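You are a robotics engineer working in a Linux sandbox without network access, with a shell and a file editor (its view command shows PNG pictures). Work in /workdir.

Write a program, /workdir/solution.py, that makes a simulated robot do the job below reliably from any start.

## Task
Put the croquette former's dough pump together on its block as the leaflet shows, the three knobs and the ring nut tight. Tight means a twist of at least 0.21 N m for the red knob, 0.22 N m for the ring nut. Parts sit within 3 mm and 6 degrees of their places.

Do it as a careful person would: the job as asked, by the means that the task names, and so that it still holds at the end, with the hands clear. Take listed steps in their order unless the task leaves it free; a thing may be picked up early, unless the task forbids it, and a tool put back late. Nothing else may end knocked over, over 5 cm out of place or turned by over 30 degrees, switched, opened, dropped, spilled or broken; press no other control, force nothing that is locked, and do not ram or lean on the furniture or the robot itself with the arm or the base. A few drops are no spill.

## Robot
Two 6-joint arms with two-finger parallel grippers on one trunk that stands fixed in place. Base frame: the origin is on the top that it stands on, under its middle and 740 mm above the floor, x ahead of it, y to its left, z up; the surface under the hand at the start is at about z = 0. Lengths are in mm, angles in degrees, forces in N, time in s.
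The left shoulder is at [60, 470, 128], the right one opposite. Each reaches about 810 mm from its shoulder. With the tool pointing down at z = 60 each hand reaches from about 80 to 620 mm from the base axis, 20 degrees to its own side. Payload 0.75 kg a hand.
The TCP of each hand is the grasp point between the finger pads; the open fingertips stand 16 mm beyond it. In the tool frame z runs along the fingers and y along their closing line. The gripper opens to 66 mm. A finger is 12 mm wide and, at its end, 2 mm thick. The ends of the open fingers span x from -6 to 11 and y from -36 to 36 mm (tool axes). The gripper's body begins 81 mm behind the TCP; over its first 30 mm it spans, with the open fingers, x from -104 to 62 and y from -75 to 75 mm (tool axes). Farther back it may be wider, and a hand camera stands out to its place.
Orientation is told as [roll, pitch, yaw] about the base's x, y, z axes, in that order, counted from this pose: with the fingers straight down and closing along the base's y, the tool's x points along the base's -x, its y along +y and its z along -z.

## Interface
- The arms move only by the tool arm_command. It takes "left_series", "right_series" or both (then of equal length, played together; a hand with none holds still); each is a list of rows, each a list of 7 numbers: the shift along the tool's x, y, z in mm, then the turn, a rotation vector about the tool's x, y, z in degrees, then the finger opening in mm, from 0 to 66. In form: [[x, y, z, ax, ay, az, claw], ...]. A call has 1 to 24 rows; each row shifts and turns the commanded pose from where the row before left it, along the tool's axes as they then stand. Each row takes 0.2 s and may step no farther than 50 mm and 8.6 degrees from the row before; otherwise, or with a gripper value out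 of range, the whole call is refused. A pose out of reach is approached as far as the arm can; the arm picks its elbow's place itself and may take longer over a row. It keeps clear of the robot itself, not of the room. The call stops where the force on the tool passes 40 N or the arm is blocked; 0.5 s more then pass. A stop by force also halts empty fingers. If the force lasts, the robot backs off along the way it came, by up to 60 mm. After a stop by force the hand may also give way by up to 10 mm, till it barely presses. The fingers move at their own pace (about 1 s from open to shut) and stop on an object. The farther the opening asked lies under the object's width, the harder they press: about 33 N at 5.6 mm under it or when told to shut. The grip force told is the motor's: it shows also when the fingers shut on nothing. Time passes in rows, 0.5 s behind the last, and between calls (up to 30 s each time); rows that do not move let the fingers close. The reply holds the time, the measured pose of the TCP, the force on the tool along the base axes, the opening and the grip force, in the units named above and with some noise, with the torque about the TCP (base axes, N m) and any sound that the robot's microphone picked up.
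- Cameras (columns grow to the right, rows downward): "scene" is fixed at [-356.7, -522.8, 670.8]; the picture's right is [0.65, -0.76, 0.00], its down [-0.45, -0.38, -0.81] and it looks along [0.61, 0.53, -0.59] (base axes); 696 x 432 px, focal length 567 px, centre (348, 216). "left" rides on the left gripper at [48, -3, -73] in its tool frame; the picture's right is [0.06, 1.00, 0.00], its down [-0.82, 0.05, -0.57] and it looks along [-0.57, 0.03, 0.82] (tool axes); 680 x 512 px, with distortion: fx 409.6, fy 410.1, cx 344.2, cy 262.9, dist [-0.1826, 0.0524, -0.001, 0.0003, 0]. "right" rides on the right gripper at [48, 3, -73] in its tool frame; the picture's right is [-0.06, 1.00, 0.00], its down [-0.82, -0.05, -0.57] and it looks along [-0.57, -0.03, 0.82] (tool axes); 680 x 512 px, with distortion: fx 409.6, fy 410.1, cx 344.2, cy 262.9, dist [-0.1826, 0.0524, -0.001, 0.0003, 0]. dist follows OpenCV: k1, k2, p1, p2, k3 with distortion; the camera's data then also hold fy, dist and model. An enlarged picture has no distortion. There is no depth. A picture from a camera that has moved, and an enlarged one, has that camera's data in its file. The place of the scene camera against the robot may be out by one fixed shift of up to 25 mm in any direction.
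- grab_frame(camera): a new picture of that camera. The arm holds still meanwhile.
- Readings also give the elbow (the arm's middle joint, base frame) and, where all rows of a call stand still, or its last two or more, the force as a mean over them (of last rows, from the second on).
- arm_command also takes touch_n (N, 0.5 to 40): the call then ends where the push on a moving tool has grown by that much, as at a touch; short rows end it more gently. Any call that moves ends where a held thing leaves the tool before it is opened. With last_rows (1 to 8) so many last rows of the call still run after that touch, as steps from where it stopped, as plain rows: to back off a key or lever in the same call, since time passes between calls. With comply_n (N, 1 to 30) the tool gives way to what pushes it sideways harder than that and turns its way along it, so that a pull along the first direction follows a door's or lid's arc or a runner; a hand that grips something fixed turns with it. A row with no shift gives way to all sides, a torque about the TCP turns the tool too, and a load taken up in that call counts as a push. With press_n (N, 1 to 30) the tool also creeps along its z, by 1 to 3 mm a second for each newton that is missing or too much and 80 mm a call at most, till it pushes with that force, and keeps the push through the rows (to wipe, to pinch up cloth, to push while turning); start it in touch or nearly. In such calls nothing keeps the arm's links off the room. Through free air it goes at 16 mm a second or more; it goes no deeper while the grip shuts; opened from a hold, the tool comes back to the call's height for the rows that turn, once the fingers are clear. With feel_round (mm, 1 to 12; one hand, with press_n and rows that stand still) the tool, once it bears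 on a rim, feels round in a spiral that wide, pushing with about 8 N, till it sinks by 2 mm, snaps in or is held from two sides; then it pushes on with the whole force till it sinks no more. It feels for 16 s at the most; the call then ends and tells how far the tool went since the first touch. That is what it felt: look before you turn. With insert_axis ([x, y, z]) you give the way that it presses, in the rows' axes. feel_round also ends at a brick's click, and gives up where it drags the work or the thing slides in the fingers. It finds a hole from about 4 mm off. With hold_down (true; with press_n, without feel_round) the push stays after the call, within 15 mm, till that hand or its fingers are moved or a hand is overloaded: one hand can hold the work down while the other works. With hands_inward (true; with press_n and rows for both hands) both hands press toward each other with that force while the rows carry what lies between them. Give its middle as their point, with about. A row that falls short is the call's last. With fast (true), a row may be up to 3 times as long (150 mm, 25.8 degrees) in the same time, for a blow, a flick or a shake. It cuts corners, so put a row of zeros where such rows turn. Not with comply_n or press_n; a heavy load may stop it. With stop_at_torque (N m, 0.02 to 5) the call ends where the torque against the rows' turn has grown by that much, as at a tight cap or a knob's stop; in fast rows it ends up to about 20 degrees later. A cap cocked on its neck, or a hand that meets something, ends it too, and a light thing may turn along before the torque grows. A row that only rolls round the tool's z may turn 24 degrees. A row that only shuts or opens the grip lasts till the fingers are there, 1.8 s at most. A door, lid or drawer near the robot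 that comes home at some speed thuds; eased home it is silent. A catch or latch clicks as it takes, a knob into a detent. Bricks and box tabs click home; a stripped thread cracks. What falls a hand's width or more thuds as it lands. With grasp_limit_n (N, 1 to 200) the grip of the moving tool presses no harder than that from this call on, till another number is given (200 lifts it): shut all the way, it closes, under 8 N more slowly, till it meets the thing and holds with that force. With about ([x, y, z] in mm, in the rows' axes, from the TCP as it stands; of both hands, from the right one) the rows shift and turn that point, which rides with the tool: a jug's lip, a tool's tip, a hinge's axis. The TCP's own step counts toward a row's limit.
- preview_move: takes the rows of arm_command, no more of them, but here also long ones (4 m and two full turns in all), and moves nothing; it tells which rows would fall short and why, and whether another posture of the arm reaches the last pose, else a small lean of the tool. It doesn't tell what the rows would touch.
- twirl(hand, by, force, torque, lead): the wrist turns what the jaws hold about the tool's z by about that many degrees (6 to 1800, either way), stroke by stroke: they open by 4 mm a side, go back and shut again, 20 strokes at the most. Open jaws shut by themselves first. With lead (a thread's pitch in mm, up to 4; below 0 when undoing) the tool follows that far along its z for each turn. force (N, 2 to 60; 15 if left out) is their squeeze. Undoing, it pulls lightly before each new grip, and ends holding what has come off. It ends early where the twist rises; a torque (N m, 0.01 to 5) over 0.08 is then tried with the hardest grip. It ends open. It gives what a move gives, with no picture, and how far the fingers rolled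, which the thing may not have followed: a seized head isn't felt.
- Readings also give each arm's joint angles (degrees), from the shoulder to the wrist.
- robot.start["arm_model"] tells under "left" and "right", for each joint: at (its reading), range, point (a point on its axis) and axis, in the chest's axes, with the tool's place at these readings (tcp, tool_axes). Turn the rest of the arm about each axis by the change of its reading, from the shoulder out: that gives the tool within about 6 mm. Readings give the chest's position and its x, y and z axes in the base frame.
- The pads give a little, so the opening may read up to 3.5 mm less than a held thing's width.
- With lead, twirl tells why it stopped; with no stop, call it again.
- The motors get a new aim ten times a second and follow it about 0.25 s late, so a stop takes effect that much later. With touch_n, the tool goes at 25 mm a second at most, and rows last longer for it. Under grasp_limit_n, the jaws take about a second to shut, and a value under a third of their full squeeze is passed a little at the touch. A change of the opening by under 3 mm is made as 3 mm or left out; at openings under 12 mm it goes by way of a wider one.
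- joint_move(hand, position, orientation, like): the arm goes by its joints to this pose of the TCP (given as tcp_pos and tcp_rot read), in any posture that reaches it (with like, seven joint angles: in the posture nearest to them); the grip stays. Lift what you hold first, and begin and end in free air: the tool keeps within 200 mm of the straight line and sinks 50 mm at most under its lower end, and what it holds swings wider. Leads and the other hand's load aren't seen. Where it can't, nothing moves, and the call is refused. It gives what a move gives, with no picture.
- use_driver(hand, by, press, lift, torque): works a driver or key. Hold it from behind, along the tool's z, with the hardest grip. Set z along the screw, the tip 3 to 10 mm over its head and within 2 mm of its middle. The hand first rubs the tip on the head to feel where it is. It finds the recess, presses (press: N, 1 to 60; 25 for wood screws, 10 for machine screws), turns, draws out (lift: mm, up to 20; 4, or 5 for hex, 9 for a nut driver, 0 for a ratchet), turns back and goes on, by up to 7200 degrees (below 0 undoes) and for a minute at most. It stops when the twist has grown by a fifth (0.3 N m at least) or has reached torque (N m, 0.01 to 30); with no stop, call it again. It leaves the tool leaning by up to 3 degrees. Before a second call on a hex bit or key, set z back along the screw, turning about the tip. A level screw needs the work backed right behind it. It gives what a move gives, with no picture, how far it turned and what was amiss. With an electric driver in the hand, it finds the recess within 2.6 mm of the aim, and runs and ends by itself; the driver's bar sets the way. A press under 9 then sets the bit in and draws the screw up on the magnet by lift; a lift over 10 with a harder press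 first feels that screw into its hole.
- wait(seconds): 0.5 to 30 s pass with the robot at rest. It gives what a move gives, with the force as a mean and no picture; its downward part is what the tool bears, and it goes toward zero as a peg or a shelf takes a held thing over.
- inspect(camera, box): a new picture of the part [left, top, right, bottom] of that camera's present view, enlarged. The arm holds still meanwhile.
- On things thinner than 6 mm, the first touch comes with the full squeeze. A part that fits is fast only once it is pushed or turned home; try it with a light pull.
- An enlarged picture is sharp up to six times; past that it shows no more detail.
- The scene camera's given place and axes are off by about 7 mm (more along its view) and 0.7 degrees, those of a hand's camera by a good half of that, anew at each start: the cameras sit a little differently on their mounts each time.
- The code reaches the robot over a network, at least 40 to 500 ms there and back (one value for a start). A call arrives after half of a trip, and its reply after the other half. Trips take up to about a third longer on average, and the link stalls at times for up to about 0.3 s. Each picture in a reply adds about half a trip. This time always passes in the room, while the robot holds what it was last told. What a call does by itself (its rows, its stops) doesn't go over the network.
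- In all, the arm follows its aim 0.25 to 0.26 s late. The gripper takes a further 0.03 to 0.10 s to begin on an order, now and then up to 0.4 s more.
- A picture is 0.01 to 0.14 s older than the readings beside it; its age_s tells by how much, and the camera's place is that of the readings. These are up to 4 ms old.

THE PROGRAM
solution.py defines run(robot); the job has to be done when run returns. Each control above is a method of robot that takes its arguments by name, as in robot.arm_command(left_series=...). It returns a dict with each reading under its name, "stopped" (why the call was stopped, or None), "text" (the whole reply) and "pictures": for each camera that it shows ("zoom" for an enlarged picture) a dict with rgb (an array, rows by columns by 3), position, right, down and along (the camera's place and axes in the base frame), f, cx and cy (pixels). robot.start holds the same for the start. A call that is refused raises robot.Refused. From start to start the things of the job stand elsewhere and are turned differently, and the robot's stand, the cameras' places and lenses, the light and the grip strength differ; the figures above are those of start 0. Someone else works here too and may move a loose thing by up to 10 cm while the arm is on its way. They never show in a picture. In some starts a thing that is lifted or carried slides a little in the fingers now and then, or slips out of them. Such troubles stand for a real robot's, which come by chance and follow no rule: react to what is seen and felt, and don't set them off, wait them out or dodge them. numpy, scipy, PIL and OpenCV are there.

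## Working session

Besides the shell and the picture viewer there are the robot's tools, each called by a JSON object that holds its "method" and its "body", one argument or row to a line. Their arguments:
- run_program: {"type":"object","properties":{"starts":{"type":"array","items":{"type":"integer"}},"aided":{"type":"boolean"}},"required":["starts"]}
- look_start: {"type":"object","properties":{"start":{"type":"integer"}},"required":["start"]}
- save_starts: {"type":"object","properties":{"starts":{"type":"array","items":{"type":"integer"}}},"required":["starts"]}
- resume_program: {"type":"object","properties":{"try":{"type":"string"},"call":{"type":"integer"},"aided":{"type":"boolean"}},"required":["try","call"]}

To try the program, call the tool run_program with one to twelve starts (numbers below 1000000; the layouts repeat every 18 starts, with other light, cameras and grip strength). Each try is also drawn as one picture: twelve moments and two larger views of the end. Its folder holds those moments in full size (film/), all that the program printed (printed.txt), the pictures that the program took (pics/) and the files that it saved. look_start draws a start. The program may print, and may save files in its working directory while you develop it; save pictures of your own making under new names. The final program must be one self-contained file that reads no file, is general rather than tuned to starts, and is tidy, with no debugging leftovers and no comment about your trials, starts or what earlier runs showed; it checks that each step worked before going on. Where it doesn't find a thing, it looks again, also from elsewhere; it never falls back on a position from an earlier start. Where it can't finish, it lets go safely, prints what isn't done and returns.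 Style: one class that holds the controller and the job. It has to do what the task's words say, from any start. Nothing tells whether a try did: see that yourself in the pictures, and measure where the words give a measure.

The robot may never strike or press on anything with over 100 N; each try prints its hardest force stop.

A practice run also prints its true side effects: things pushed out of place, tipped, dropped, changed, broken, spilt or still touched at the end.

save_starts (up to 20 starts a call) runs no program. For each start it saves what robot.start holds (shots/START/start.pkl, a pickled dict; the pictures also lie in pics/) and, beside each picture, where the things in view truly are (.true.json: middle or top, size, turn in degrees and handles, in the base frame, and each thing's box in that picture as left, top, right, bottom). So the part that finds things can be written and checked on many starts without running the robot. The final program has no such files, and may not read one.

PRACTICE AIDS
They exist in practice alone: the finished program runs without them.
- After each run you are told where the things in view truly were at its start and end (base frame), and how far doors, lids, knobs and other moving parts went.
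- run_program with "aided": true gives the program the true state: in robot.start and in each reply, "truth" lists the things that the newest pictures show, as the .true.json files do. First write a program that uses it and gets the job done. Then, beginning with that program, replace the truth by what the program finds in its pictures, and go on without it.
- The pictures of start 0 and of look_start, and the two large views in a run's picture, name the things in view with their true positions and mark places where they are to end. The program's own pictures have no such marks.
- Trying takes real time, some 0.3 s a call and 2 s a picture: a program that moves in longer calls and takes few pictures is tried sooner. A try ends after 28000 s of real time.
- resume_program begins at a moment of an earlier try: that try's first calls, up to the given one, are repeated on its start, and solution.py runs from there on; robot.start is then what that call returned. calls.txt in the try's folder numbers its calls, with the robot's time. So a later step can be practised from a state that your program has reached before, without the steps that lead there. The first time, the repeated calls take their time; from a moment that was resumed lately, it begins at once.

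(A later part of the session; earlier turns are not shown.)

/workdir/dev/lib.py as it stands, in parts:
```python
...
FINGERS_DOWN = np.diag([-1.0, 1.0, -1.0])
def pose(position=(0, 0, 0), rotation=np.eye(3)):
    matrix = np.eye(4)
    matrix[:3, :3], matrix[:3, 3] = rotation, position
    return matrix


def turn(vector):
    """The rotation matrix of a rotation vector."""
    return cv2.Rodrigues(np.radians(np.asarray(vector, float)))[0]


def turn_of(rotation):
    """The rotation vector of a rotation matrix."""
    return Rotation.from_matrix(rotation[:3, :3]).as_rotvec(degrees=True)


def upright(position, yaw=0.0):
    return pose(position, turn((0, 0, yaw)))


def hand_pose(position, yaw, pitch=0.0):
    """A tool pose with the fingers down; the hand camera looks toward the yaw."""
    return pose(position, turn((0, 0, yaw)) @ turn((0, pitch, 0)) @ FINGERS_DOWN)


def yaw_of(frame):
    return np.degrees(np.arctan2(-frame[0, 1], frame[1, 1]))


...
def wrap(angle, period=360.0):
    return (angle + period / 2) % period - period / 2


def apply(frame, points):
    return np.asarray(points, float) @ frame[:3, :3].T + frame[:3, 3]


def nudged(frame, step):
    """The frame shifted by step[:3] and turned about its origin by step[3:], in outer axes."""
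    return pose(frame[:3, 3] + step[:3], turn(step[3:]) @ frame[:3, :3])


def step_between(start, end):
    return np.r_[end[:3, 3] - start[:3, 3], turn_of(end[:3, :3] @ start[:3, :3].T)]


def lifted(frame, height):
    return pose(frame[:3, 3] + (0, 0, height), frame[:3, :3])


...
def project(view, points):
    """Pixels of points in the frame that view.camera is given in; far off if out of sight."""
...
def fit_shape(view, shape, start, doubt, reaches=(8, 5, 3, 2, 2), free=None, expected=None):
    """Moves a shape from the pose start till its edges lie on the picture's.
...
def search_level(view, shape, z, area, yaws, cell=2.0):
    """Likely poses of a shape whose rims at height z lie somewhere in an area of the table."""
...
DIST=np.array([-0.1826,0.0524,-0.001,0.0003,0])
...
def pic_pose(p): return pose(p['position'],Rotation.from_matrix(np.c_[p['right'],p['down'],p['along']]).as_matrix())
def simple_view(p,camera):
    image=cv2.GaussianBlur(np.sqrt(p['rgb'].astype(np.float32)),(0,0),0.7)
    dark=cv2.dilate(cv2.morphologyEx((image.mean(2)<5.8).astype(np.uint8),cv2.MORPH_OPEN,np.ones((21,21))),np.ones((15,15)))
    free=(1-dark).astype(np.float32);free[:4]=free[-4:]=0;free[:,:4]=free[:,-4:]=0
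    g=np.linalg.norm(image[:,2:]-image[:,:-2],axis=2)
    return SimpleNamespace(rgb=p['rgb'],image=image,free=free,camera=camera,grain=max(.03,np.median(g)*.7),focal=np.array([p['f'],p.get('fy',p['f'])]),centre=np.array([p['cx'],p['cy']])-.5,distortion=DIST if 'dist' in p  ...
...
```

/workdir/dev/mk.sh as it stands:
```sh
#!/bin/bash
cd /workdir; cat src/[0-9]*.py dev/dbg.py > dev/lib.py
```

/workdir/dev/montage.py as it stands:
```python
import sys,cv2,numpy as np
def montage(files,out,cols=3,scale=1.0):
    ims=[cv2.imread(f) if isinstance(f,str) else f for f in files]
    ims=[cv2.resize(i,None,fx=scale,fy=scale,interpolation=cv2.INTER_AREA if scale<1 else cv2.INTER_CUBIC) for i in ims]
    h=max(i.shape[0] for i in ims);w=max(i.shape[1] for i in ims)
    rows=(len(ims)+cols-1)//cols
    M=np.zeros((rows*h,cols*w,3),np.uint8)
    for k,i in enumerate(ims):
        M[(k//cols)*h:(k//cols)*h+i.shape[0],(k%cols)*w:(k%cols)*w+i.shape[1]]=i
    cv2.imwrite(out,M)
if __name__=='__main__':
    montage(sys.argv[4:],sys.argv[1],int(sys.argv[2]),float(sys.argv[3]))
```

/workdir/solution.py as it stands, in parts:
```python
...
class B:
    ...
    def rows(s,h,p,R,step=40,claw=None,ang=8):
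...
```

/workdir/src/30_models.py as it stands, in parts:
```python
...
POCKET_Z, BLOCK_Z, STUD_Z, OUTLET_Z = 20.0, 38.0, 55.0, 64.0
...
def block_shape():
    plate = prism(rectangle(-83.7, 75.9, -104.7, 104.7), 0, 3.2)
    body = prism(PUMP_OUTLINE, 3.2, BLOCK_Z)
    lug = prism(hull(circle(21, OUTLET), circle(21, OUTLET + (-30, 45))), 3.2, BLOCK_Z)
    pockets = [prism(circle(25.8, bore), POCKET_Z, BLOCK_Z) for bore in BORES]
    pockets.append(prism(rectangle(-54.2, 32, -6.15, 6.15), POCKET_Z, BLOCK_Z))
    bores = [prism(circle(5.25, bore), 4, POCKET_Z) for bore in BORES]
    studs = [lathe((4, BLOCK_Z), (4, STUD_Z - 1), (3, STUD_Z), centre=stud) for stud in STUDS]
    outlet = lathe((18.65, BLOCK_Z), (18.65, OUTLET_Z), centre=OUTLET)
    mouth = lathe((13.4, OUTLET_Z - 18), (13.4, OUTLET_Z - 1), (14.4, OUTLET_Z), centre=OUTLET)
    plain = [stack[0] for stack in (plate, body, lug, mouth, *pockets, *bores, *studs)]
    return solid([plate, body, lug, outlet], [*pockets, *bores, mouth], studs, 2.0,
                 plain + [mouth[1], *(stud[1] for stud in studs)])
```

View /workdir/view/a.png

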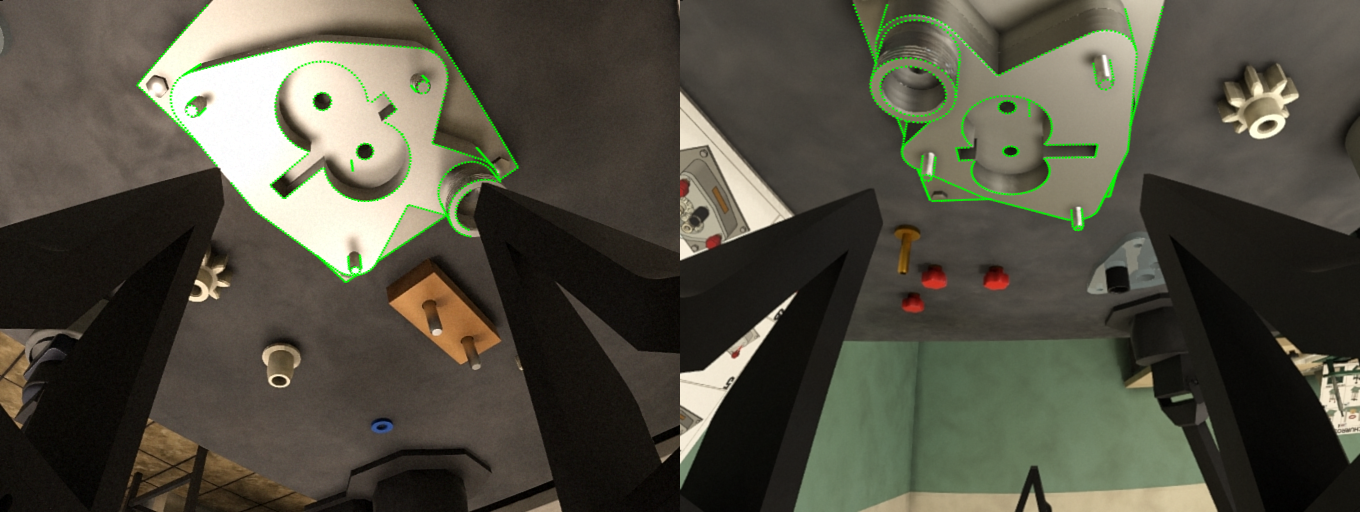

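```bash
cd /workdir; sed -i 's/lug = prism(hull(circle(21, OUTLET), circle(21, OUTLET + (-30, 45))), 3.2, BLOCK_Z)/lug = prism(hull(circle(21, OUTLET), [(0, -55.6), (34, -31)]), 3.2, BLOCK_Z)/' src/30_models.py
cat > src/50_kin.py <<'E'

# ---------------------------------------------------------------- arms

JOINTS = [0, 1, 3, 4, 5, 6]
JOINT_PLAY = np.array([0.22, 0.7, 0.35, 0.15, 0.15, 0.33])


def read_pose(reply, hand):
    angles = Rotation.from_euler('xyz', reply[f'{hand}_tcp_rot'], degrees=True)
    return pose(reply[f'{hand}_tcp_pos'], angles.as_matrix() @ FINGERS_DOWN)


def picture_pose(picture):
    axes = np.c_[picture['right'], picture['down'], picture['along']]
    return pose(picture['position'], Rotation.from_matrix(axes).as_matrix())


def arm_chain(start, hand):
    """The joint axes and the tool of an arm at its first readings, in the base frame."""
    model = start['arm_model'][hand]
    chest = np.round(start['chest position'])
    axes = np.array(model['axis'])[JOINTS]
    tool = Rotation.from_matrix(np.transpose(model['tool_axes'])).as_matrix()
    return SimpleNamespace(at=np.array(model['at'])[JOINTS], limits=np.array(model['range'])[JOINTS],
                           points=np.array(model['point'])[JOINTS] + chest,
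                           axes=axes / norm(axes, axis=1)[:, None], tool=pose(model['tcp'] + chest, tool))


def forward(chain, angles):
    """The tool's pose at these joint angles, and the joints' points and axes."""
    frame, points, axes = np.eye(4), [], []
    for point, axis, angle in zip(chain.points, chain.axes, angles - chain.at):
        points.append(apply(frame, point))
        axes.append(frame[:3, :3] @ axis)
        spin = turn(axis * angle)
        frame = frame @ pose(point - spin @ point, spin)
    return frame @ chain.tool, np.array(points), np.array(axes)


def solve_angles(chain, goal, angles):
    """The joint angles near these that put the tool at the goal, or None."""
    angles = np.array(angles, float)
    for _ in range(40):
        tool, points, axes = forward(chain, angles)
        slopes = np.r_[np.radians(np.cross(axes, tool[:3, 3] - points).T), axes.T]
        step = np.linalg.lstsq(slopes, step_between(tool, goal), rcond=None)[0]
        angles += step * min(1.0, 12 / (np.abs(step).max() + 1e-9))
        if np.abs(step).max() < 2e-3:
            return angles
    return None

E
cat > dev/e4.py <<'E'
class X:
    def __init__(s,robot):
        s.robot=robot;s.r=robot.start;s.arms={};s.n=0;s.log=[];s.out=open('out.txt','w')
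        for h in('left','right'):
            a=SimpleNamespace(name=h,chain=arm_chain(robot.start,h),claw=66,slack=np.zeros(6),sag=np.zeros(6),play=JOINT_PLAY.copy())
            a.mount=inv(read_pose(robot.start,h))@pic_pose(robot.start['pictures'][h]);s.arms[h]=a
        s.take(robot.start)
    def take(s,r):
        s.r=r
        if 'truth' in r: s.truth=r['truth']
        for h,a in s.arms.items():
            a.read=read_pose(r,h);q=np.array(r[h+'_joint angles'])[JOINTS];a.q=solve_angles(a.chain,a.read,q)
            if a.q is None: a.q=q
    def anchor(s,a):
        q=a.q.copy();s.take(s.robot.joint_move(hand=a.name,position=s.r[a.name+'_tcp_pos'],orientation=s.r[a.name+'_tcp_rot'],like=s.r[a.name+'_joint angles']))
        a.slack=np.sign(a.q-q)*a.play*(np.abs(a.q-q)>.15);a.sag=q-a.q-a.slack
    def path(s,a,goal):
        az=lambda T:np.degrees(np.arctan2(*(T[:2,3]-a.chain.points[0,:2])[::-1]))
        ys=[az(T)+wrap(yaw_of(T)-az(T)) for T in(a.read,goal)]
        tl=[turn_of(T[:3,:3]@hand_pose((0,0,0),y)[:3,:3].T) for T,y in zip((a.read,goal),ys)]
        n=int(max(norm(goal[:3,3]-a.read[:3,3])/35,np.hypot(ys[1]-ys[0],norm(tl[1]-tl[0]))/6.5))+1
        return [nudged(hand_pose(a.read[:3,3]*(1-f)+goal[:3,3]*f,ys[0]*(1-f)+ys[1]*f),np.r_[0,0,0,tl[0]*(1-f)+tl[1]*f]) for f in np.arange(1,n+1)/n]
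    def move(s,a,goal,tag=''):
        q=a.q;slack=a.slack.copy();cmd=forward(a.chain,q+a.sag+slack)[0];rows=[];q0=q;s0=a.slack.copy();lag0=a.sag+a.slack
        for T in s.path(a,goal):
            qn=solve_angles(a.chain,T,q)
            if qn is None or qn[2]<18 or (np.abs(qn-a.chain.limits.mean(1))>np.ptp(a.chain.limits,axis=1)/2-3).any(): print('no ik',tag,file=s.out);return False
            slack=np.where(np.abs(qn-q)>.03,np.sign(qn-q)*a.play,slack);q=qn
            nxt=forward(a.chain,q+a.sag+slack)[0];d=inv(cmd)@nxt;cmd=nxt
            k=1 if norm(d[:3,3])<49 and norm(turn_of(d))<8.5 else 2
            rows+=[[*map(float,d[:3,3]/k),*map(float,turn_of(d)/k),a.claw]]*k
        rows.append([0,0,0,0,0,0,a.claw]);short=False
        for i in range(0,len(rows),24):
            s.take(s.robot.arm_command(**{a.name+'_series':rows[i:i+24]}));short|='out of reach' in s.r['text'] or bool(s.r['stopped'])
        a.slack=slack
        if not short: a.sag=q+a.sag-a.q
        print(a.name[0],tag,'short' if short else '','err',step_between(goal,a.read),'sag',a.sag,'slack',np.sign(slack),'q',a.q.round(),file=s.out,flush=True)
        s.log.append((a.name,a.q.copy(),a.sag.copy(),slack.copy(),short))
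        return not short
    def shot(s,a,name,box=None):
        r=s.robot.grab_frame(camera=a.name) if box is None else s.robot.inspect(camera=a.name,box=[int(b) for b in box])
        p=list(r['pictures'].values())[0]
        pickle.dump(dict(pic=p,r={k:v for k,v in s.r.items() if k!='pictures'},hand=a.name,q=a.q,slack=a.slack,mount=a.mount,truth=r.get('truth'),claw=a.claw),open(name+'.pkl','wb'))
        s.truth=r.get('truth')
        return simple_view(p,a.read@a.mount)
    def aim(s,a,target,dist,yaw,pitch,ang=20):
        T=hand_pose((0,0,0),yaw,pitch);d=T[:3,:3]@[-np.sin(np.radians(ang)),0,np.cos(np.radians(ang))]
        T[:3,3]=np.array(target)-d*dist-T[:3,:3]@a.mount[:3,3];return T
def run(robot):
    s=X(robot);B=block_shape();L,R=s.arms['left'],s.arms['right']
    pickle.dump({k:v for k,v in robot.start.items() if k!='pictures'},open('start.pkl','wb'))
    truth0=robot.start['truth']
    for a in(L,R): s.anchor(a)
    s.move(L,hand_pose((260,400,270),0));C=None
    for a,sg in((R,-1),(L,1)):
        s.move(a,s.aim(a,(300,20,38),330,-sg*60,0),'first');v=s.shot(a,a.name+'_b0')
        if C is None:
            c=search_level(v,B,BLOCK_Z,((150,450),(-200,200)),range(-180,180,5))
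            f=max([fit_shape(v,B,f,(30,30,30,6,6,6),(14,10,7,5,3,2,2)) for f in c[:3]],key=lambda f:f.count);C=f.frame[:3,3]+(0,0,30);print('block',step_between(np.eye(4),f.frame),f.support)
        k=1
        for yaw,pitch,dist in[(-10,0,230),(-130,0,230),(-70,0,170),(-60,-25,250),(-95,0,210),(-35,0,190)]:
            s.move(a,s.aim(a,C+(0,sg*20,0),dist,sg*yaw,pitch),'near');s.shot(a,a.name+'_b%d'%k);k+=1
        for p,dy,pitch in[((430,170,130),0,0),((450,300,140),-15,0),((330,300,130),20,-10),((330,450,160),0,-12),((220,380,140),-10,-10),((160,260,130),15,-5),((240,190,250),-20,0),((190,150,140),0,0),((400,120,150),10,10)]:
            p=np.array(p)*(1,sg,1);yaw=np.degrees(np.arctan2(*(C-p)[1::-1]))+dy
            if s.move(a,hand_pose(p,yaw,pitch),'far'):
                u=project(SimpleNamespace(camera=a.read@a.mount,focal=410,centre=np.array([344,263]),distortion=DIST),C);w=410*135/norm(C-(a.read@a.mount)[:3,3])
                s.shot(a,a.name+'_b%d'%k,(max(0,u[0]-w),max(0,u[1]-w*.75),min(680,u[0]+w),min(512,u[1]+w*.75)));k+=1
        s.move(a,s.aim(a,C+(0,sg*20,0),150,-sg*70,0,35),'fingers')
        for claw in(66,45,25,8):
            a.claw=claw;s.take(robot.arm_command(**{a.name+'_series':[[0,0,0,0,0,0,claw]]*3}));s.shot(a,a.name+'_f%d'%claw)
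        a.claw=66
        if PARTS:
            done=set()
            for t in truth0:
                if t['name'] in done or t['name'] in('leaflet','shaft block') or t['centre'][1]*sg<0 or norm(t['centre'][:2])<170: continue
                done.add(t['name']);nm=t['name'].split()[-1];c=np.array(t['centre'])
                for j,(dy,pitch) in enumerate([(0,12),(50,-5),(0,-35)]):
                    c=min([np.array(u['centre']) for u in (s.truth or []) if u['name']==t['name']]+[c+1e3],key=lambda x:norm(x-c)) if any(u['name']==t['name'] and norm(np.array(u['centre'])-c)<120 for u in s.truth or []) else c
                    yaw=np.degrees(np.arctan2(*(c[:2]-a.chain.points[0,:2])[::-1]))+dy*sg
                    s.move(a,lifted(a.read,max(0,130-a.read[2,3])));T=s.aim(a,c,250 if nm=='cover' else 165,yaw,pitch)
                    if s.move(a,lifted(T,40),nm) and s.move(a,T,nm): s.shot(a,'%s_%s%d'%(a.name,nm,j),(130,0,550,310) if nm=='cover' else (230,70,460,240))
            s.move(a,lifted(a.read,60))
        s.move(a,hand_pose((260,400*sg,270),0))
    pickle.dump(s.log,open('log.pkl','wb'))
E
dev/mk.sh; (cat dev/lib.py; echo "PARTS=True"; cat dev/e4.py) > solution.py
```

```text
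(no output)
```

{"method": "run_program", "body": {
  "starts": [3],
  "aided": true
}}

```text
start 3: the program ran to its end; ended at 245 s after 169 calls; force stops 0; side effects: none; picture: runs/005_start3/film.png
truly, at the start (base frame, mm): gear shaft middle [371.0, -106.0, 28.0], turned -77.0 degrees; pump gear middle [201.0, -206.0, 16.0], turned 174.0 degrees; gear shaft middle [385.0, -164.0, 28.0], turned -77.0 degrees; pump gear middle [478.0, -245.0, 16.0], turned -65.0 degrees; pump cover middle [218.0, 335.0, 17.0], turned 75.0 degrees; filling tube middle [407.0, 267.0, 24.0], turned -59.0 degrees; nozzle seal middle [457.0, -62.0, 3.0], turned 130.0 degrees; dough nozzle middle [389.0, -297.0, 18.0], turned 94.0 degrees; red knob middle [451.0, 91.0, 12.0], turned 78.0 degrees; red knob middle [432.0, 157.0, 12.0], turned -60.0 degrees; red knob middle [394.0, 59.0, 12.0], turned 124.0 degrees; ring nut middle [79.0, -320.0, 8.0], turned 12.0 degrees; shaft block middle [378.0, -135.0, 10.0], turned -77.0 degrees; leaflet middle [613.0, 34.0, 133.0], turned -88.0 degrees
truly, at the end (base frame, mm): gear shaft middle [371.0, -106.0, 28.0], turned -77.0 degrees; pump gear middle [201.0, -206.0, 16.0], turned 174.0 degrees; gear shaft middle [385.0, -164.0, 28.0], turned -77.0 degrees; pump gear middle [478.0, -245.0, 16.0], turned -65.0 degrees; pump cover middle [218.0, 335.0, 17.0], turned 75.0 degrees; filling tube middle [416.0, 364.0, 24.0], turned -64.0 degrees; nozzle seal middle [457.0, -62.0, 3.0], turned 130.0 degrees; dough nozzle middle [389.0, -297.0, 18.0], turned 94.0 degrees; red knob middle [451.0, 91.0, 12.0], turned 78.0 degrees; red knob middle [432.0, 157.0, 12.0], turned -60.0 degrees; red knob middle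 [394.0, 59.0, 12.0], turned 124.0 degrees; ring nut middle [79.0, -320.0, 8.0], turned 12.0 degrees; shaft block middle [378.0, -135.0, 10.0], turned -77.0 degrees
block [267.94  41.65  -3.72  -1.37  -1.32  -1.38] 0.9504950495049505
```

```bash
cd /workdir; ls runs/005*/*.pkl | xargs -n1 basename | tr '\n' ' '; head -24 runs/005*/out.txt | tr -s ' '
```

```text
left_b0.pkl left_b1.pkl left_b10.pkl left_b11.pkl left_b12.pkl left_b13.pkl left_b14.pkl left_b15.pkl left_b2.pkl left_b3.pkl left_b4.pkl left_b5.pkl left_b6.pkl left_b7.pkl left_b8.pkl left_b9.pkl left_cover0.pkl left_cover1.pkl left_f25.pkl left_f45.pkl left_f66.pkl left_f8.pkl left_knob1.pkl left_knob2.pkl left_tube0.pkl left_tube1.pkl left_tube2.pkl log.pkl right_b0.pkl right_b1.pkl right_b10.pkl right_b11.pkl right_b12.pkl right_b13.pkl right_b14.pkl right_b15.pkl right_b2.pkl right_b3.pkl right_b4.pkl right_b5.pkl right_b6.pkl right_b7.pkl right_b8.pkl right_b9.pkl right_f25.pkl right_f45.pkl right_f66.pkl right_f8.pkl right_gear0.pkl right_gear1.pkl right_gear2.pkl right_nozzle0.pkl right_nozzle1.pkl right_nozzle2.pkl right_seal1.pkl right_seal2.pkl right_shaft0.pkl right_shaft1.pkl right_shaft2.pkl start.pkl l err [-1.2 -1.3 4.8 -0.3 -1.1 -0. ] sag [-0.5 -0.29 -0.21 -0.05 0.1 -0.51] slack [-1. -1. 1. 1. 1. -1.] q [ 20. -28. 108. -0. 99. 20.]
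r first err [ 0.08 -0.8 -3.67 -0.71 0.18 -0.1 ] sag [-0. -1.06 -0.75 0.2 0.04 -0.03] slack [ 1. 1. -1. -1. 1. -1.] q [ 64. 31. 36. -0. 114. 4.]
r near err [-0.12 1.91 -1.08 0.39 0.07 -0. ] sag [-0.01 -1.2 -0.73 -0. 0.5 -0.06] slack [ 1. 1. 1. 1. -1. 1.] q [70. 34. 52. 0. 94. 60.]
r near err [-1.07 0.5 1.72 -0.14 0.01 0.3 ] sag [-0.16 -1.4 -0.04 0.05 -0.11 0.1 ] slack [-1. 1. -1. 1. 1. -1.] q [ 64. 36. 46. -0. 97. -66.]
r near err [ 1.73 -1.83 1.8 -0.03 -0.09 0. ] sag [ 0.05 -1.11 -0.2 0.15 -0.24 0.31] slack [ 1. 1. 1. 1. -1. 1.] q [66. 35. 59. -0. 86. -4.]
r near err [ 1.71 -0.89 3.46 0.35 0.01 -0.32] sag [ 0.36 -0.73 -0.07 -0.01 -0.43 0.37] slack [ 1. -1. 1. -1. -1. 1.] q [ 70. -0. 107. -6. 48. 13.]
r near err [-4.17 0.61 -7.09 -0.53 0.36 -0.1 ] sag [-0.05 -0.99 -0.97 -0.12 0.11 -0.14] slack [-1. 1. -1. 1. 1. -1.] q [ 66. 33. 57. 0. 90. -29.]
r near err [ 2.93 0.4 0.9 0.17 -0.25 0. ] sag [ 0.17 -1.14 -0.54 0.04 0.08 0.08] slack [ 1. 1. 1. 1. -1. 1.] q [68. 34. 58. -0. 88. 33.]
r far err [-2.4 0.9 0.1 -0.04 0.22 0.06] sag [-0.05 -1.01 -0.73 -0.07 -0.06 -0.07] slack [-1. 1. -1. 1. 1. -1.] q [ 39. 25. 74. 0. 81. -88.]
r far err [ 2.4 0.4 4.7 -0.06 -0.63 0.15] sag [-0.12 -0.9 0.03 0.25 -0.37 -0.05] slack [-1. -1. 1. -1. -1. 1.] q [ 24. 14. 87. -0. 78. -80.]
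r far err [ 2.3 0. 1.7 0.66 -0.53 -0.34] sag [ 0.29 -0.67 0.07 -0.17 0.08 0.24] slack [ 1. -1. 1. 1. -1. -1.] q [ 26. -4. 114. 11. 70. -98.]
r far err [-3.7 2.5 -1.2 -0.12 0.18 0.35] sag [-0.29 -0.15 -0.65 -0.04 0.15 -0.01] slack [-1. -1. -1. 1. 1. -1.] q [ -4. -14. 120. 12. 78. -104.]
r far err [-0.4 -1.6 1.3 0.28 -0.8 -0.44] sag [ 0.12 0.85 -1. -0.03 0.36 -0.02] slack [ 1. -1. 1. -1. -1. 1.] q [ 20. -38. 140. 8. 71. -55.]
r far err [-0.3 1.2 -6.6 -1.55 0.63 -0.08] sag [-0.23 -1. -0.81 0.16 0.37 -0.5 ] slack [ 1. 1. -1. -1. -1. 1.] q [ 63. -22. 133. 2. 66. -23.]
r far err [-0.6 -1.6 2.4 -0.18 0.31 0.28] sag [-0.06 -0.92 -0.44 -0.01 -0.4 -0.07] slack [-1. 1. -1. -1. 1. 1.] q [57. -5. 91. 0. 94. -6.]
r far err [ 2.6 0.1 -0.6 0.48 -0.41 -0.37] sag [ 0.21 -0.78 -0.74 0.2 0.35 -0.23] slack [ 1. 1. 1. -1. -1. 1.] q [ 68. -0. 108. -0. 72. 0.]
r far err [-1.8 2.7 -2.5 -0.39 0.6 0.23] sag [-0.07 -1.52 0.02 -0.01 -0.35 -0.15] slack [-1. 1. -1. -1. 1. -1.] q [ 50. 27. 67. -10. 87. -89.]
r fingers err [ 8.47 -3.22 4.17 0.36 -0.77 -0.2 ] sag [ 0.75 -0.95 -0.14 0.56 -0.12 0.33] slack [ 1. 1. 1. 1. -1. 1.] q [66. 30. 74. -1. 75. -4.]
r err [-0.6 -1.2 -1.6 -0.38 0.14 -0. ] sag [ 0.74 -1. -0.36 0.59 -0.25 0.3 ] slack [ 1. -1. -1. 1. 1. 1.] q [66. 29. 68. 0. 83. -4.]
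r shaft err [ 0.47 -0.34 2.96 0.09 -0.2 0.03] sag [ 0.76 -0.86 -0.01 0.7 -0.53 0.37] slack [-1. 1. -1. -1. 1. 1.] q [ 49. 37. 50. -0. 105. -0.]
r shaft err [ 0.87 1.76 0.96 0.42 0.03 -0.15] sag [ 0.83 -1.06 0.57 0.39 -0.61 0.31] slack [-1. 1. 1. 1. -1. 1.] q [49. 37. 57. 0. 97. -0.]
r err [-1. -1.2 -2.3 -0.3 0.26 0. ] sag [ 0.83 -1.03 0.01 0.39 -0.49 0.31] slack [-1. -1. -1. 1. 1. 1.] q [ 49. 37. 54. 0. 101. -0.]
r shaft err [ 1.15 -0.09 2.74 0.39 -0.6 -0.15] sag [ 0.84 -0.61 -0.13 0.65 -0.1 0.11] slack [ 1. -1. 1. -1. -1. 1.] q [53. 19. 78. -4. 79. 54.]
r shaft err [-0.45 -0.69 -0.26 -0.2 0.2 -0.01] sag [ 0.87 -0.65 -0.11 0.6 -0.36 0.16] slack [ 1. 1. 1. 1. -1. 1.] q [53. 21. 83. -4. 72. 54.]
```

```bash
cd /workdir; cat > dev/c1.py <<'E'
from lib import *
run=sys.argv[1];B=block_shape();obs=[]
for h in('right','left'):
    F=None
    for k in range(16):
        fn=f'{run}/{h}_b{k}.pkl'
        if not os.path.exists(fn): continue
        d=pickle.load(open(fn,'rb'));T=read_pose(d['r'],h);v=simple_view(d['pic'],T@d['mount'])
        c=search_level(v,B,BLOCK_Z,((150,450),(-150,200)),range(-30,31,5))
        z=v.focal[0]/410
        f=max([fit_shape(v,B,f,(30,30,30,6,6,6),(int(14*z),int(10*z),7,5,3,2,2,2)) for f in c[:2]],key=lambda f:f.count)
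        print(h[0],k,round(f.support,2),f.count,step_between(np.eye(4),f.frame),np.sqrt(np.diag(inv(f.information)))[[2,3,4]])
        if f.support>.6: obs.append(dict(h=h,k=k,q=d['q'],slack=d['slack'],mount=d['mount'],camera=v.camera,frame=f.frame,info=f.information))
pickle.dump(obs,open(run+'/obs.pkl','wb'))
E
python3 dev/c1.py runs/005_start3
cat > dev/c2.py <<'E'
from lib import *
def torques(chain,q):
    T,P,A=forward(chain,q)
    ms=[(1,.8,(P[1]+P[2])/2),(2,.35,P[2]*.6+P[3]*.4),(3,.45,(P[3]+P[4])/2),(4,.12,(P[4]+P[5])/2),(5,.7,apply(T,(0,0,-100)))]
    return np.array([sum(A[j]@np.cross(c-P[j],(0,0,-9.81*m))/1000 for i,m,c in ms if i>=j) for j in range(6)])
def fit(run,terms,verbose=True):
    obs=pickle.load(open(run+'/obs.pkl','rb'));st=pickle.load(open(run+'/start.pkl','rb'))
    ch={h:arm_chain(st,h) for h in('left','right')}
    for o in obs: o['tau']=torques(ch[o['h']],o['q'])
    sig=dict(off=[2]*6,mount=[4,4,4,.5,.5,.5],sag=[1e-3,1,1,3,3,1e-3],back=[.5]*6,base=[3,3,3,.5,.5,.01],gain=[1]*6)
    S=np.concatenate([sig[t] for t in terms])
    def res(x,raw=False):
        Bk=upright((*x[:2],0),x[2]);r=[];E=[]
        for o in obs:
            p=x[3:].reshape(2,-1)[int(o['h']=='right')];P=dict(zip(terms,p.reshape(-1,6)));z=np.zeros(6)
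            q=o['q']+P.get('off',z)+P.get('sag',z)*o['tau']+P.get('back',z)*np.sign(o['slack'])+P.get('gain',z)*(o['q']-ch[o['h']].at)/100
            b=pose(ch[o['h']].points[0]);T=nudged(b,P.get('base',z))@inv(b)@forward(ch[o['h']],q)[0]
            cam=T@nudged(o['mount'],P['mount']);F=cam@inv(o['camera'])@o['frame'];e=step_between(Bk,F);E.append(e)
            r.append(np.linalg.solve(np.linalg.cholesky(inv(o['info'])*4+np.diag([.4,.4,.4,.08,.08,.08])**2),e))
        return np.array(E) if raw else np.r_[np.concatenate(r),x[3:]/np.r_[S,S]]
    s=least_squares(res,np.r_[obs[0]['frame'][:2,3],0,np.zeros(2*len(S))],x_scale='jac');E=res(s.x,True)
    print(terms,'cost %.0f'%s.cost,'rms',np.sqrt((E**2).mean(0)),'block',s.x[:3])
    if verbose:
        for h,p in zip('LR',s.x[3:].reshape(2,-1)): print('  ',h,*[f'{t} {v}' for t,v in zip(terms,p.reshape(-1,6))])
    return obs,E
if __name__=='__main__':
    run=sys.argv[1]
    fit(run,['off','mount'],False);fit(run,['off','mount','sag']);fit(run,['off','mount','sag','back']);fit(run,['off','mount','sag','base'],False);fit(run,['off','mount','sag','gain'],False)
E
python3 dev/c2.py runs/005_start3 | tr -s ' '
```

```text
r 0 0.95 864 [267.94  41.65  -3.72  -1.37  -1.32  -1.38] [0.17 0.07 0.08]
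r 1 0.95 759 [264.11  46.01  -0.13  -1.26  -1.82  -0.59] [0.08 0.06 0.07]
r 2 0.92 748 [267.17  45.5   -2.53  -1.25  -1.77  -0.81] [0.1  0.05 0.07]
r 3 0.93 663 [262.3   44.98  -1.11  -1.62  -1.7   -0.19] [0.06 0.04 0.05]
r 4 0.95 822 [261.06  46.34  -2.08  -1.18  -1.26   0.34] [0.08 0.05 0.06]
r 5 0.92 762 [264.64  43.7   -2.    -1.65  -1.83  -0.4 ] [0.08 0.05 0.05]
r 6 0.96 709 [262.92  45.95  -0.98  -1.3   -1.72  -0.38] [0.07 0.05 0.05]
r 7 0.25 214 [308.34  -4.11   4.44   0.1   -0.98  -0.1 ] [0.12 0.04 0.06]
r 8 0.24 177 [322.07 -49.05  11.57  -2.15  -4.42  -5.99] [0.15 0.04 0.05]
r 9 0.23 172 [254.6  -24.08   4.08  -0.77  -0.81 -23.11] [0.18 0.04 0.08]
r 10 0.29 222 [259.46 -67.79  -6.7   -0.8   -0.1    7.17] [0.13 0.04 0.05]
r 11 0.26 207 [256.73 -32.19 -10.46   2.69   0.28  -3.05] [0.13 0.04 0.05]
r 12 0.92 829 [262.53  43.37  -6.66  -1.71  -1.59   0.38] [0.05 0.02 0.03]
r 13 0.94 819 [269.69  38.26  -7.45  -1.93  -1.44  -0.63] [0.1  0.03 0.04]
r 14 0.95 877 [264.05  45.7   -1.4   -1.33  -1.85   0.24] [0.06 0.03 0.03]
r 15 0.26 248 [279.11  16.09   0.34   1.01   1.71   9.03] [0.12 0.05 0.06]
l 0 0.96 812 [255.41  50.1    2.65  -0.77   0.49  -0.25] [0.17 0.1  0.09]
l 1 0.95 620 [254.06  51.08   2.67  -0.46   0.41   0.17] [0.09 0.06 0.07]
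l 2 0.94 740 [256.73  48.13   3.48  -1.23   0.71   0.06] [0.1  0.07 0.08]
l 3 0.95 612 [256.28  51.11   3.68  -0.73   0.44   0.12] [0.07 0.06 0.06]
l 4 0.92 776 [256.87  52.03   2.59  -0.63   0.22   0.39] [0.09 0.06 0.06]
l 5 0.9 748 [256.8   49.9    3.64  -0.9    0.36   0.19] [0.08 0.06 0.06]
l 6 0.96 636 [255.32  50.47   3.35  -0.73   0.19  -0.04] [0.06 0.06 0.06]
l 7 0.9 818 [258.32  47.22   5.81  -1.18   0.38   0.15] [0.05 0.03 0.03]
l 8 0.97 891 [259.07  46.59   7.14  -1.14   0.13   0.19] [0.06 0.03 0.03]
l 9 0.97 697 [258.37  48.74   5.64  -0.88   0.     0.26] [0.1  0.04 0.04]
l 10 0.96 907 [262.07  48.07   6.76  -0.8   -0.4    0.31] [0.06 0.02 0.03]
l 11 0.96 932 [259.79  48.46   6.53  -0.9   -0.15   0.27] [0.06 0.02 0.03]
l 12 0.94 690 [255.7   51.81   3.25  -0.52   0.36   0.26] [0.09 0.03 0.04]
l 13 0.95 915 [256.33  48.28   3.78  -0.94   0.27  -0.  ] [0.09 0.05 0.04]
l 14 0.93 760 [255.52  51.51   3.3   -0.56   0.33   0.21] [0.08 0.05 0.04]
l 15 0.94 731 [257.17  47.92   5.23  -1.05   0.5   -0.1 ] [0.09 0.04 0.04]
['off', 'mount'] cost 74 rms [0.34 0.47 0.5 0.13 0.13 0.07] block [258.36 50.95 0.02]
['off', 'mount', 'sag'] cost 66 rms [0.31 0.45 0.51 0.11 0.12 0.07] block [257.72 50.83 -0.03]
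 L off [ 0.16 0.36 -1.19 -0.74 0.1 0.13] mount [-1.79 -0.93 0.47 0.14 0.21 0.01] sag [ 0. 0.01 0.28 -0.34 -0.44 -0. ]
 R off [-0.66 -0.51 0.19 2.29 -0.35 -1. ] mount [-1.17 -0.01 1.33 0.03 -0.23 -0.06] sag [ 0. 0.03 0.02 -0.94 -0.05 -0. ]
['off', 'mount', 'sag', 'back'] cost 48 rms [0.3 0.38 0.34 0.11 0.11 0.07] block [257.73 50.91 -0.03]
 L off [ 0.18 0.39 -1.41 -0.76 0.14 0.15] mount [-1.56 -0.97 0.68 0.15 0.2 0. ] sag [ 0. -0. 0.32 -0.48 -0.32 -0. ] back [-0.03 0.04 0.02 -0.01 0.02 0.01]
 R off [-0.61 -0.48 0.45 2.15 -0.25 -0.97] mount [-1.15 0.03 2.05 -0.1 -0.19 -0.06] sag [-0. 0.02 -0.08 -1.37 0.08 -0. ] back [-0.02 0.04 0.1 -0.01 0.03 0.04]
['off', 'mount', 'sag', 'base'] cost 53 rms [0.29 0.42 0.48 0.1 0.1 0.06] block [257.68 51.4 -0.01]
['off', 'mount', 'sag', 'gain'] cost 61 rms [0.3 0.44 0.46 0.12 0.12 0.07] block [257.5 50.9 -0.02]
```

```bash
cd /workdir; cat > dev/show.py <<'E'
import sys,pickle
from montage import montage
montage([pickle.load(open(f,'rb'))['pic']['rgb'][...,::-1].copy() for f in sys.argv[4:]],sys.argv[1],int(sys.argv[2]),float(sys.argv[3]))
E
cd runs/005_start3; python3 ../../dev/show.py ../../view/a.png 4 0.7 right_b7.pkl right_b10.pkl right_gear0.pkl right_gear2.pkl right_nozzle0.pkl right_nozzle2.pkl left_tube2.pkl left_knob2.pkl; python3 ../../dev/show.py ../../view/b.png 2 1 left_f{66,45,25,8}.pkl
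```

```text
(no output)
```

View /workdir/view/a.png

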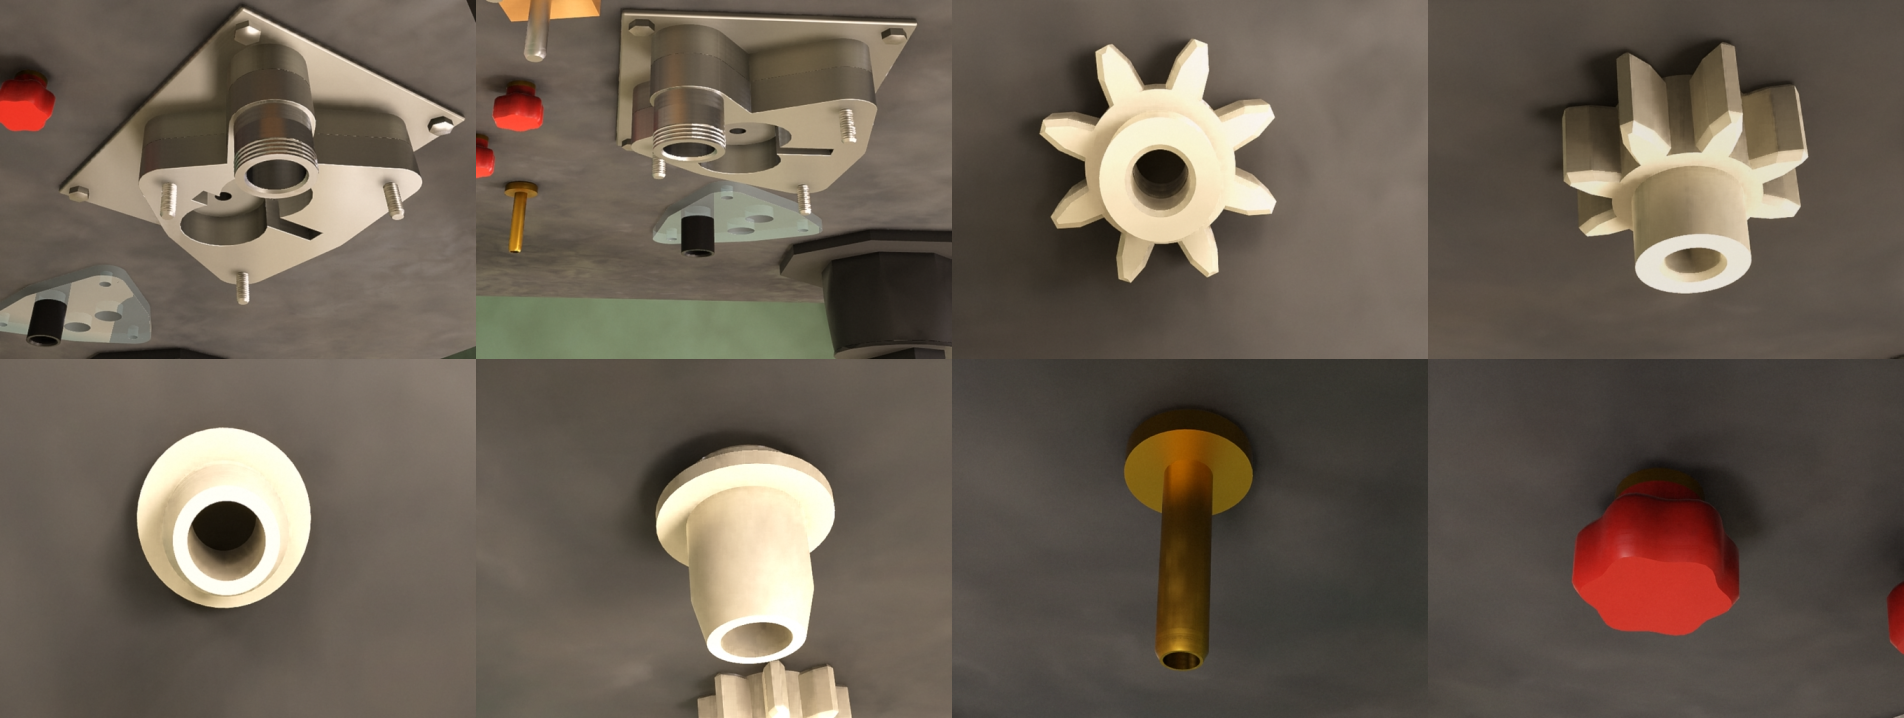

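View /workdir/view/b.png

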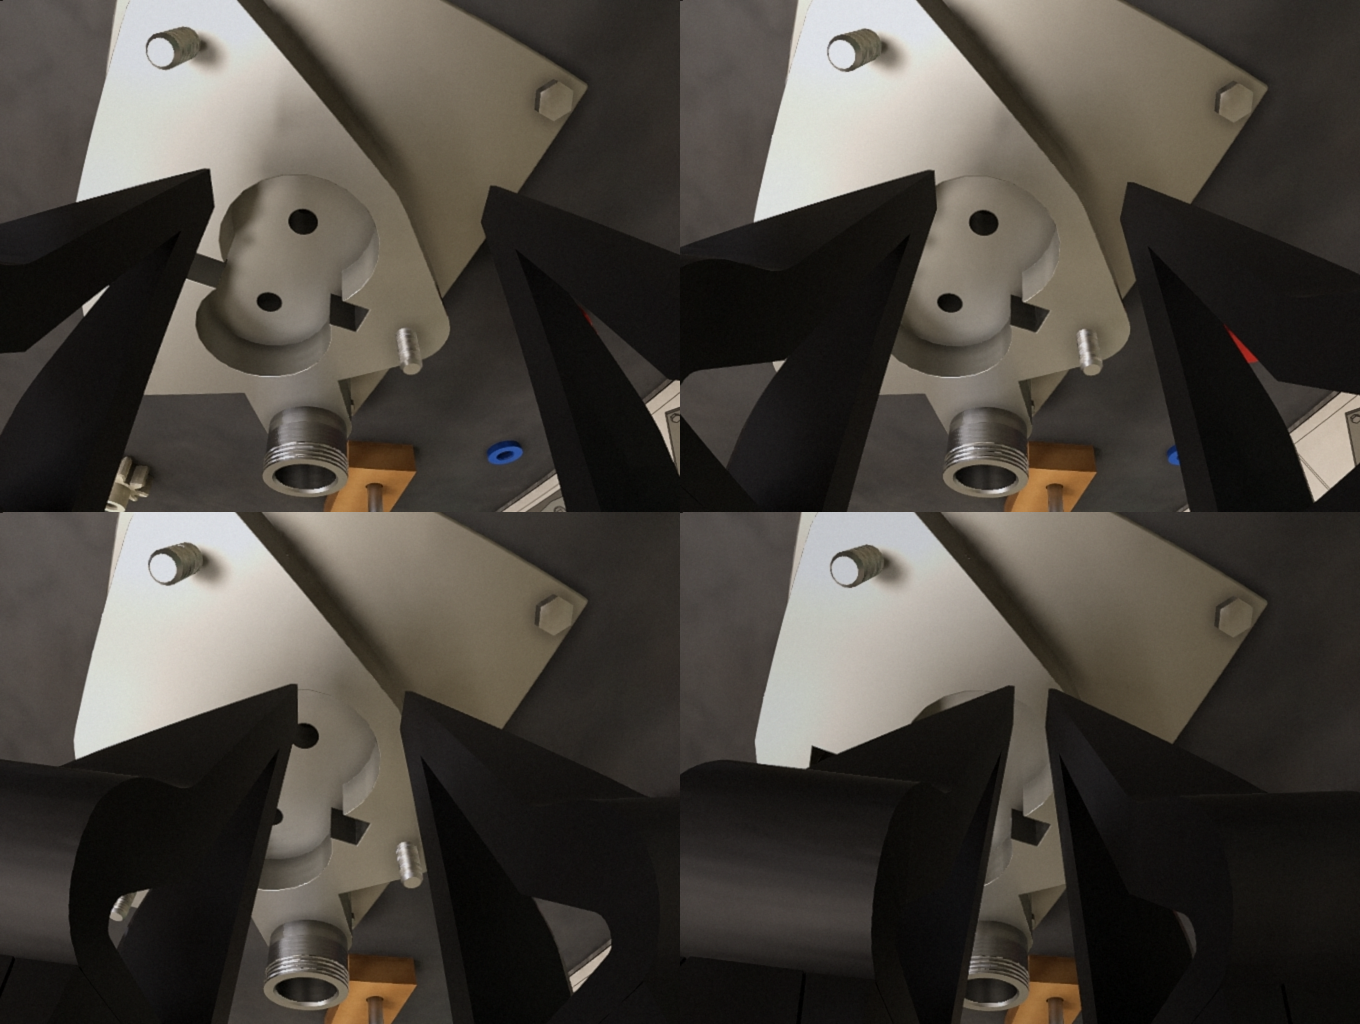

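```bash
cd /workdir; cat > dev/c3.py <<'E'
from lib import *
from c2 import torques
def calib(obs,ch,x0=None):
    S=np.array([2]*6+[4,4,4,.5,.5,.5])
    def cam(x,h,q,mount):
        p=x[3:].reshape(2,-1)[int(h=='right')];return forward(ch[h],q+p[:6])[0]@nudged(mount,p[6:])
    def res(x,raw=False):
        Bk=upright((*x[:2],0),x[2]);r=[];E=[]
        for o in obs:
            e=step_between(Bk,cam(x,o['h'],o['q'],o['mount'])@inv(o['camera'])@o['frame']);E.append(e)
            r.append(np.linalg.solve(np.linalg.cholesky(inv(o['info'])*4+np.diag([.4,.4,.4,.08,.08,.08])**2),e))
        return np.array(E) if raw else np.r_[np.concatenate(r),x[3:]/np.r_[S,S]]
    s=least_squares(res,np.r_[obs[0]['frame'][:2,3],0,np.zeros(24)],x_scale='jac')
    return s.x,res(s.x,True),lambda h,q,m:cam(s.x,h,q,m)
def load(run):
    obs=pickle.load(open(run+'/obs.pkl','rb'));st=pickle.load(open(run+'/start.pkl','rb'))
    ch={h:arm_chain(st,h) for h in('left','right')};return obs,ch
if __name__=='__main__':
    run=sys.argv[1];obs,ch=load(run);x,E,cam=calib(obs,ch);B=block_shape();obs=[]
    for fn in sorted(glob.glob(run+'/*_b[0-9]*.pkl')):
        d=pickle.load(open(fn,'rb'));h=d['hand'];v=simple_view(d['pic'],cam(h,d['q'],d['mount']))
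        f=fit_shape(v,B,upright((*x[:2],0),x[2]),(30,30,30,6,6,6),(14,10,7,5,3,2,2,2))
        if f.support>.6: obs.append(dict(h=h,k=fn,q=d['q'],slack=d['slack'],mount=d['mount'],camera=v.camera,frame=f.frame,info=f.information))
        else: print('bad',fn,f.support)
    pickle.dump(obs,open(run+'/obs.pkl','wb'));x,E,cam=calib(obs,ch);print(x,np.sqrt((E**2).mean(0)))
    d=pickle.load(open(run+'/left_f66.pkl','rb'));M=nudged(d['mount'],x[9:15])
    pts={66:[(209,169),(213,205),(490,185),(482,222),(106,511),(561,511),(0,225),(679,256)],45:[(254,170),(256,207),(447,182),(441,219),(168,511),(511,511),(80,221),(679,274)],25:[(297,172),(297,210),(406,178),(401,216),(224,511),(452,511),(90,246),(620,279)],8:[(334,174),(333,212),(370,176),(367,214),(286,511),(391,511),(150,244),(585,277)]}
    for i in range(4):
        def r(X):
            return np.concatenate([project(simple_view(d['pic'],M),X+[0,(-1 if i<2 else 1)*(w-.1)/2,0])-pts[w][i] for w in pts])
        s=least_squares(r,[0,0,16.]);print(i,s.x,s.fun)
    print([pickle.load(open(run+f'/left_f{w}.pkl','rb'))['r']['left_gripper_width'] for w in pts])
    v=simple_view(d['pic'],M)
    for w in pts:
        for i,sg in((4,-1),(5,1)):
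            ray=cv2.undistortPoints(((np.array([[pts[w][i]]],float)-v.centre)/v.focal),np.eye(3),DIST)[0,0];ray=M[:3,:3]@[*ray,1];print(w,M[:3,3]+ray*(sg*w/2-M[1,3])/ray[1],end=' ')
        for i in(6,7):
            ray=cv2.undistortPoints(((np.array([[pts[w][i]]],float)-v.centre)/v.focal),np.eye(3),DIST)[0,0];ray=M[:3,:3]@[*ray,1];X=M[:3,3]+ray*(-30-M[2,3])/ray[2];print(X-[0,np.sign(X[1])*w/2,0],end=' ')
        print()
E
python3 dev/c3.py runs/005_start3 | tr -s ' '; python3 dev/c2.py runs/005_start3 | tr -s ' '
```

```text
[258.32 51.39 -0.03 0.06 0.41 -0.23 -0.73 0.16 0.05 -1.56 -0.84 0.71 0.14 0.18 0.01 -0.77 -0.03 -0.08 2.46 -0.31 -1.13 -0.74 0.19 0.98
 0.2 -0.24 -0.07] [0.37 0.49 0.46 0.14 0.12 0.06]
0 [ 8.8 -0.02 14.71] [ 0.18 -0.39 -0.28 0.21 0.01 0.13 0.08 0.04]
1 [-0.39 0.15 13.84] [-0.01 0.67 -0.2 0.52 0.34 -0.51 -0.12 -0.67]
2 [ 8.33 0.4 15.82] [-0.31 -0.12 0.53 -0.5 -0.05 0.48 -0.17 0.13]
3 [-1.26 0.49 14.93] [-0.2 -0.47 0.21 -0.17 0.3 0.33 -0.31 0.3 ]
[65.9, 45.1, 25.0, 8.0]
66 [-12.41 -33. -52.43] 66 [-14.99 33. -49.5 ] [ 18.76 -16.51 -30. ] [ 19.54 12.86 -30. ] 
45 [ -7.12 -22.5 -53.39] 45 [ -9.9 22.5 -51.05] [ 19.88 -14.09 -30. ] [ 16.43 25.26 -30. ] 
25 [ 6.38 -12.5 -57.92] 25 [ -4.85 12.5 -52.75] [ 16.04 -23.78 -30. ] [ 15.02 25.38 -30. ] 
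8 [ 42.46 -4. -71.88] 8 [ 0.59 4. -54.85] [ 16.84 -23.36 -30. ] [ 15.08 27.96 -30. ] 
['off', 'mount'] cost 92 rms [0.37 0.49 0.46 0.14 0.12 0.06] block [258.32 51.39 -0.03]
['off', 'mount', 'sag'] cost 80 rms [0.32 0.48 0.47 0.12 0.11 0.06] block [257.78 51.53 -0.03]
 L off [ 0.1 0.27 -1.28 -0.73 0.04 0.09] mount [-1.6 -0.93 0.15 0.13 0.21 0.01] sag [ 0. 0.01 0.33 -0.3 -0.6 -0. ]
 R off [-0.7 -0.2 0.04 2.44 -0.38 -1.07] mount [-0.88 0.2 0.87 0.17 -0.21 -0.07] sag [-0. 0.01 0. -0.48 -0.12 0. ]
['off', 'mount', 'sag', 'back'] cost 68 rms [0.3 0.46 0.38 0.12 0.1 0.06] block [257.68 51.61 -0.04]
 L off [ 0.14 0.31 -1.52 -0.75 0.09 0.1 ] mount [-1.26 -0.99 0.39 0.15 0.2 0.01] sag [ 0. 0.01 0.38 -0.46 -0.46 -0. ] back [-0.04 0.04 0.02 -0.01 0.01 0. ]
 R off [-0.65 -0.14 0.04 2.38 -0.32 -1.01] mount [-0.73 0.27 1.28 0.13 -0.23 -0.07] sag [ 0. -0. -0.02 -0.7 0.21 0. ] back [-0.02 0.07 0.06 -0.02 0.04 0. ]
['off', 'mount', 'sag', 'base'] cost 62 rms [0.26 0.43 0.44 0.11 0.09 0.06] block [257.57 51.43 -0.02]
['off', 'mount', 'sag', 'gain'] cost 76 rms [0.29 0.48 0.43 0.12 0.11 0.07] block [257.55 51.65 -0.02]
```

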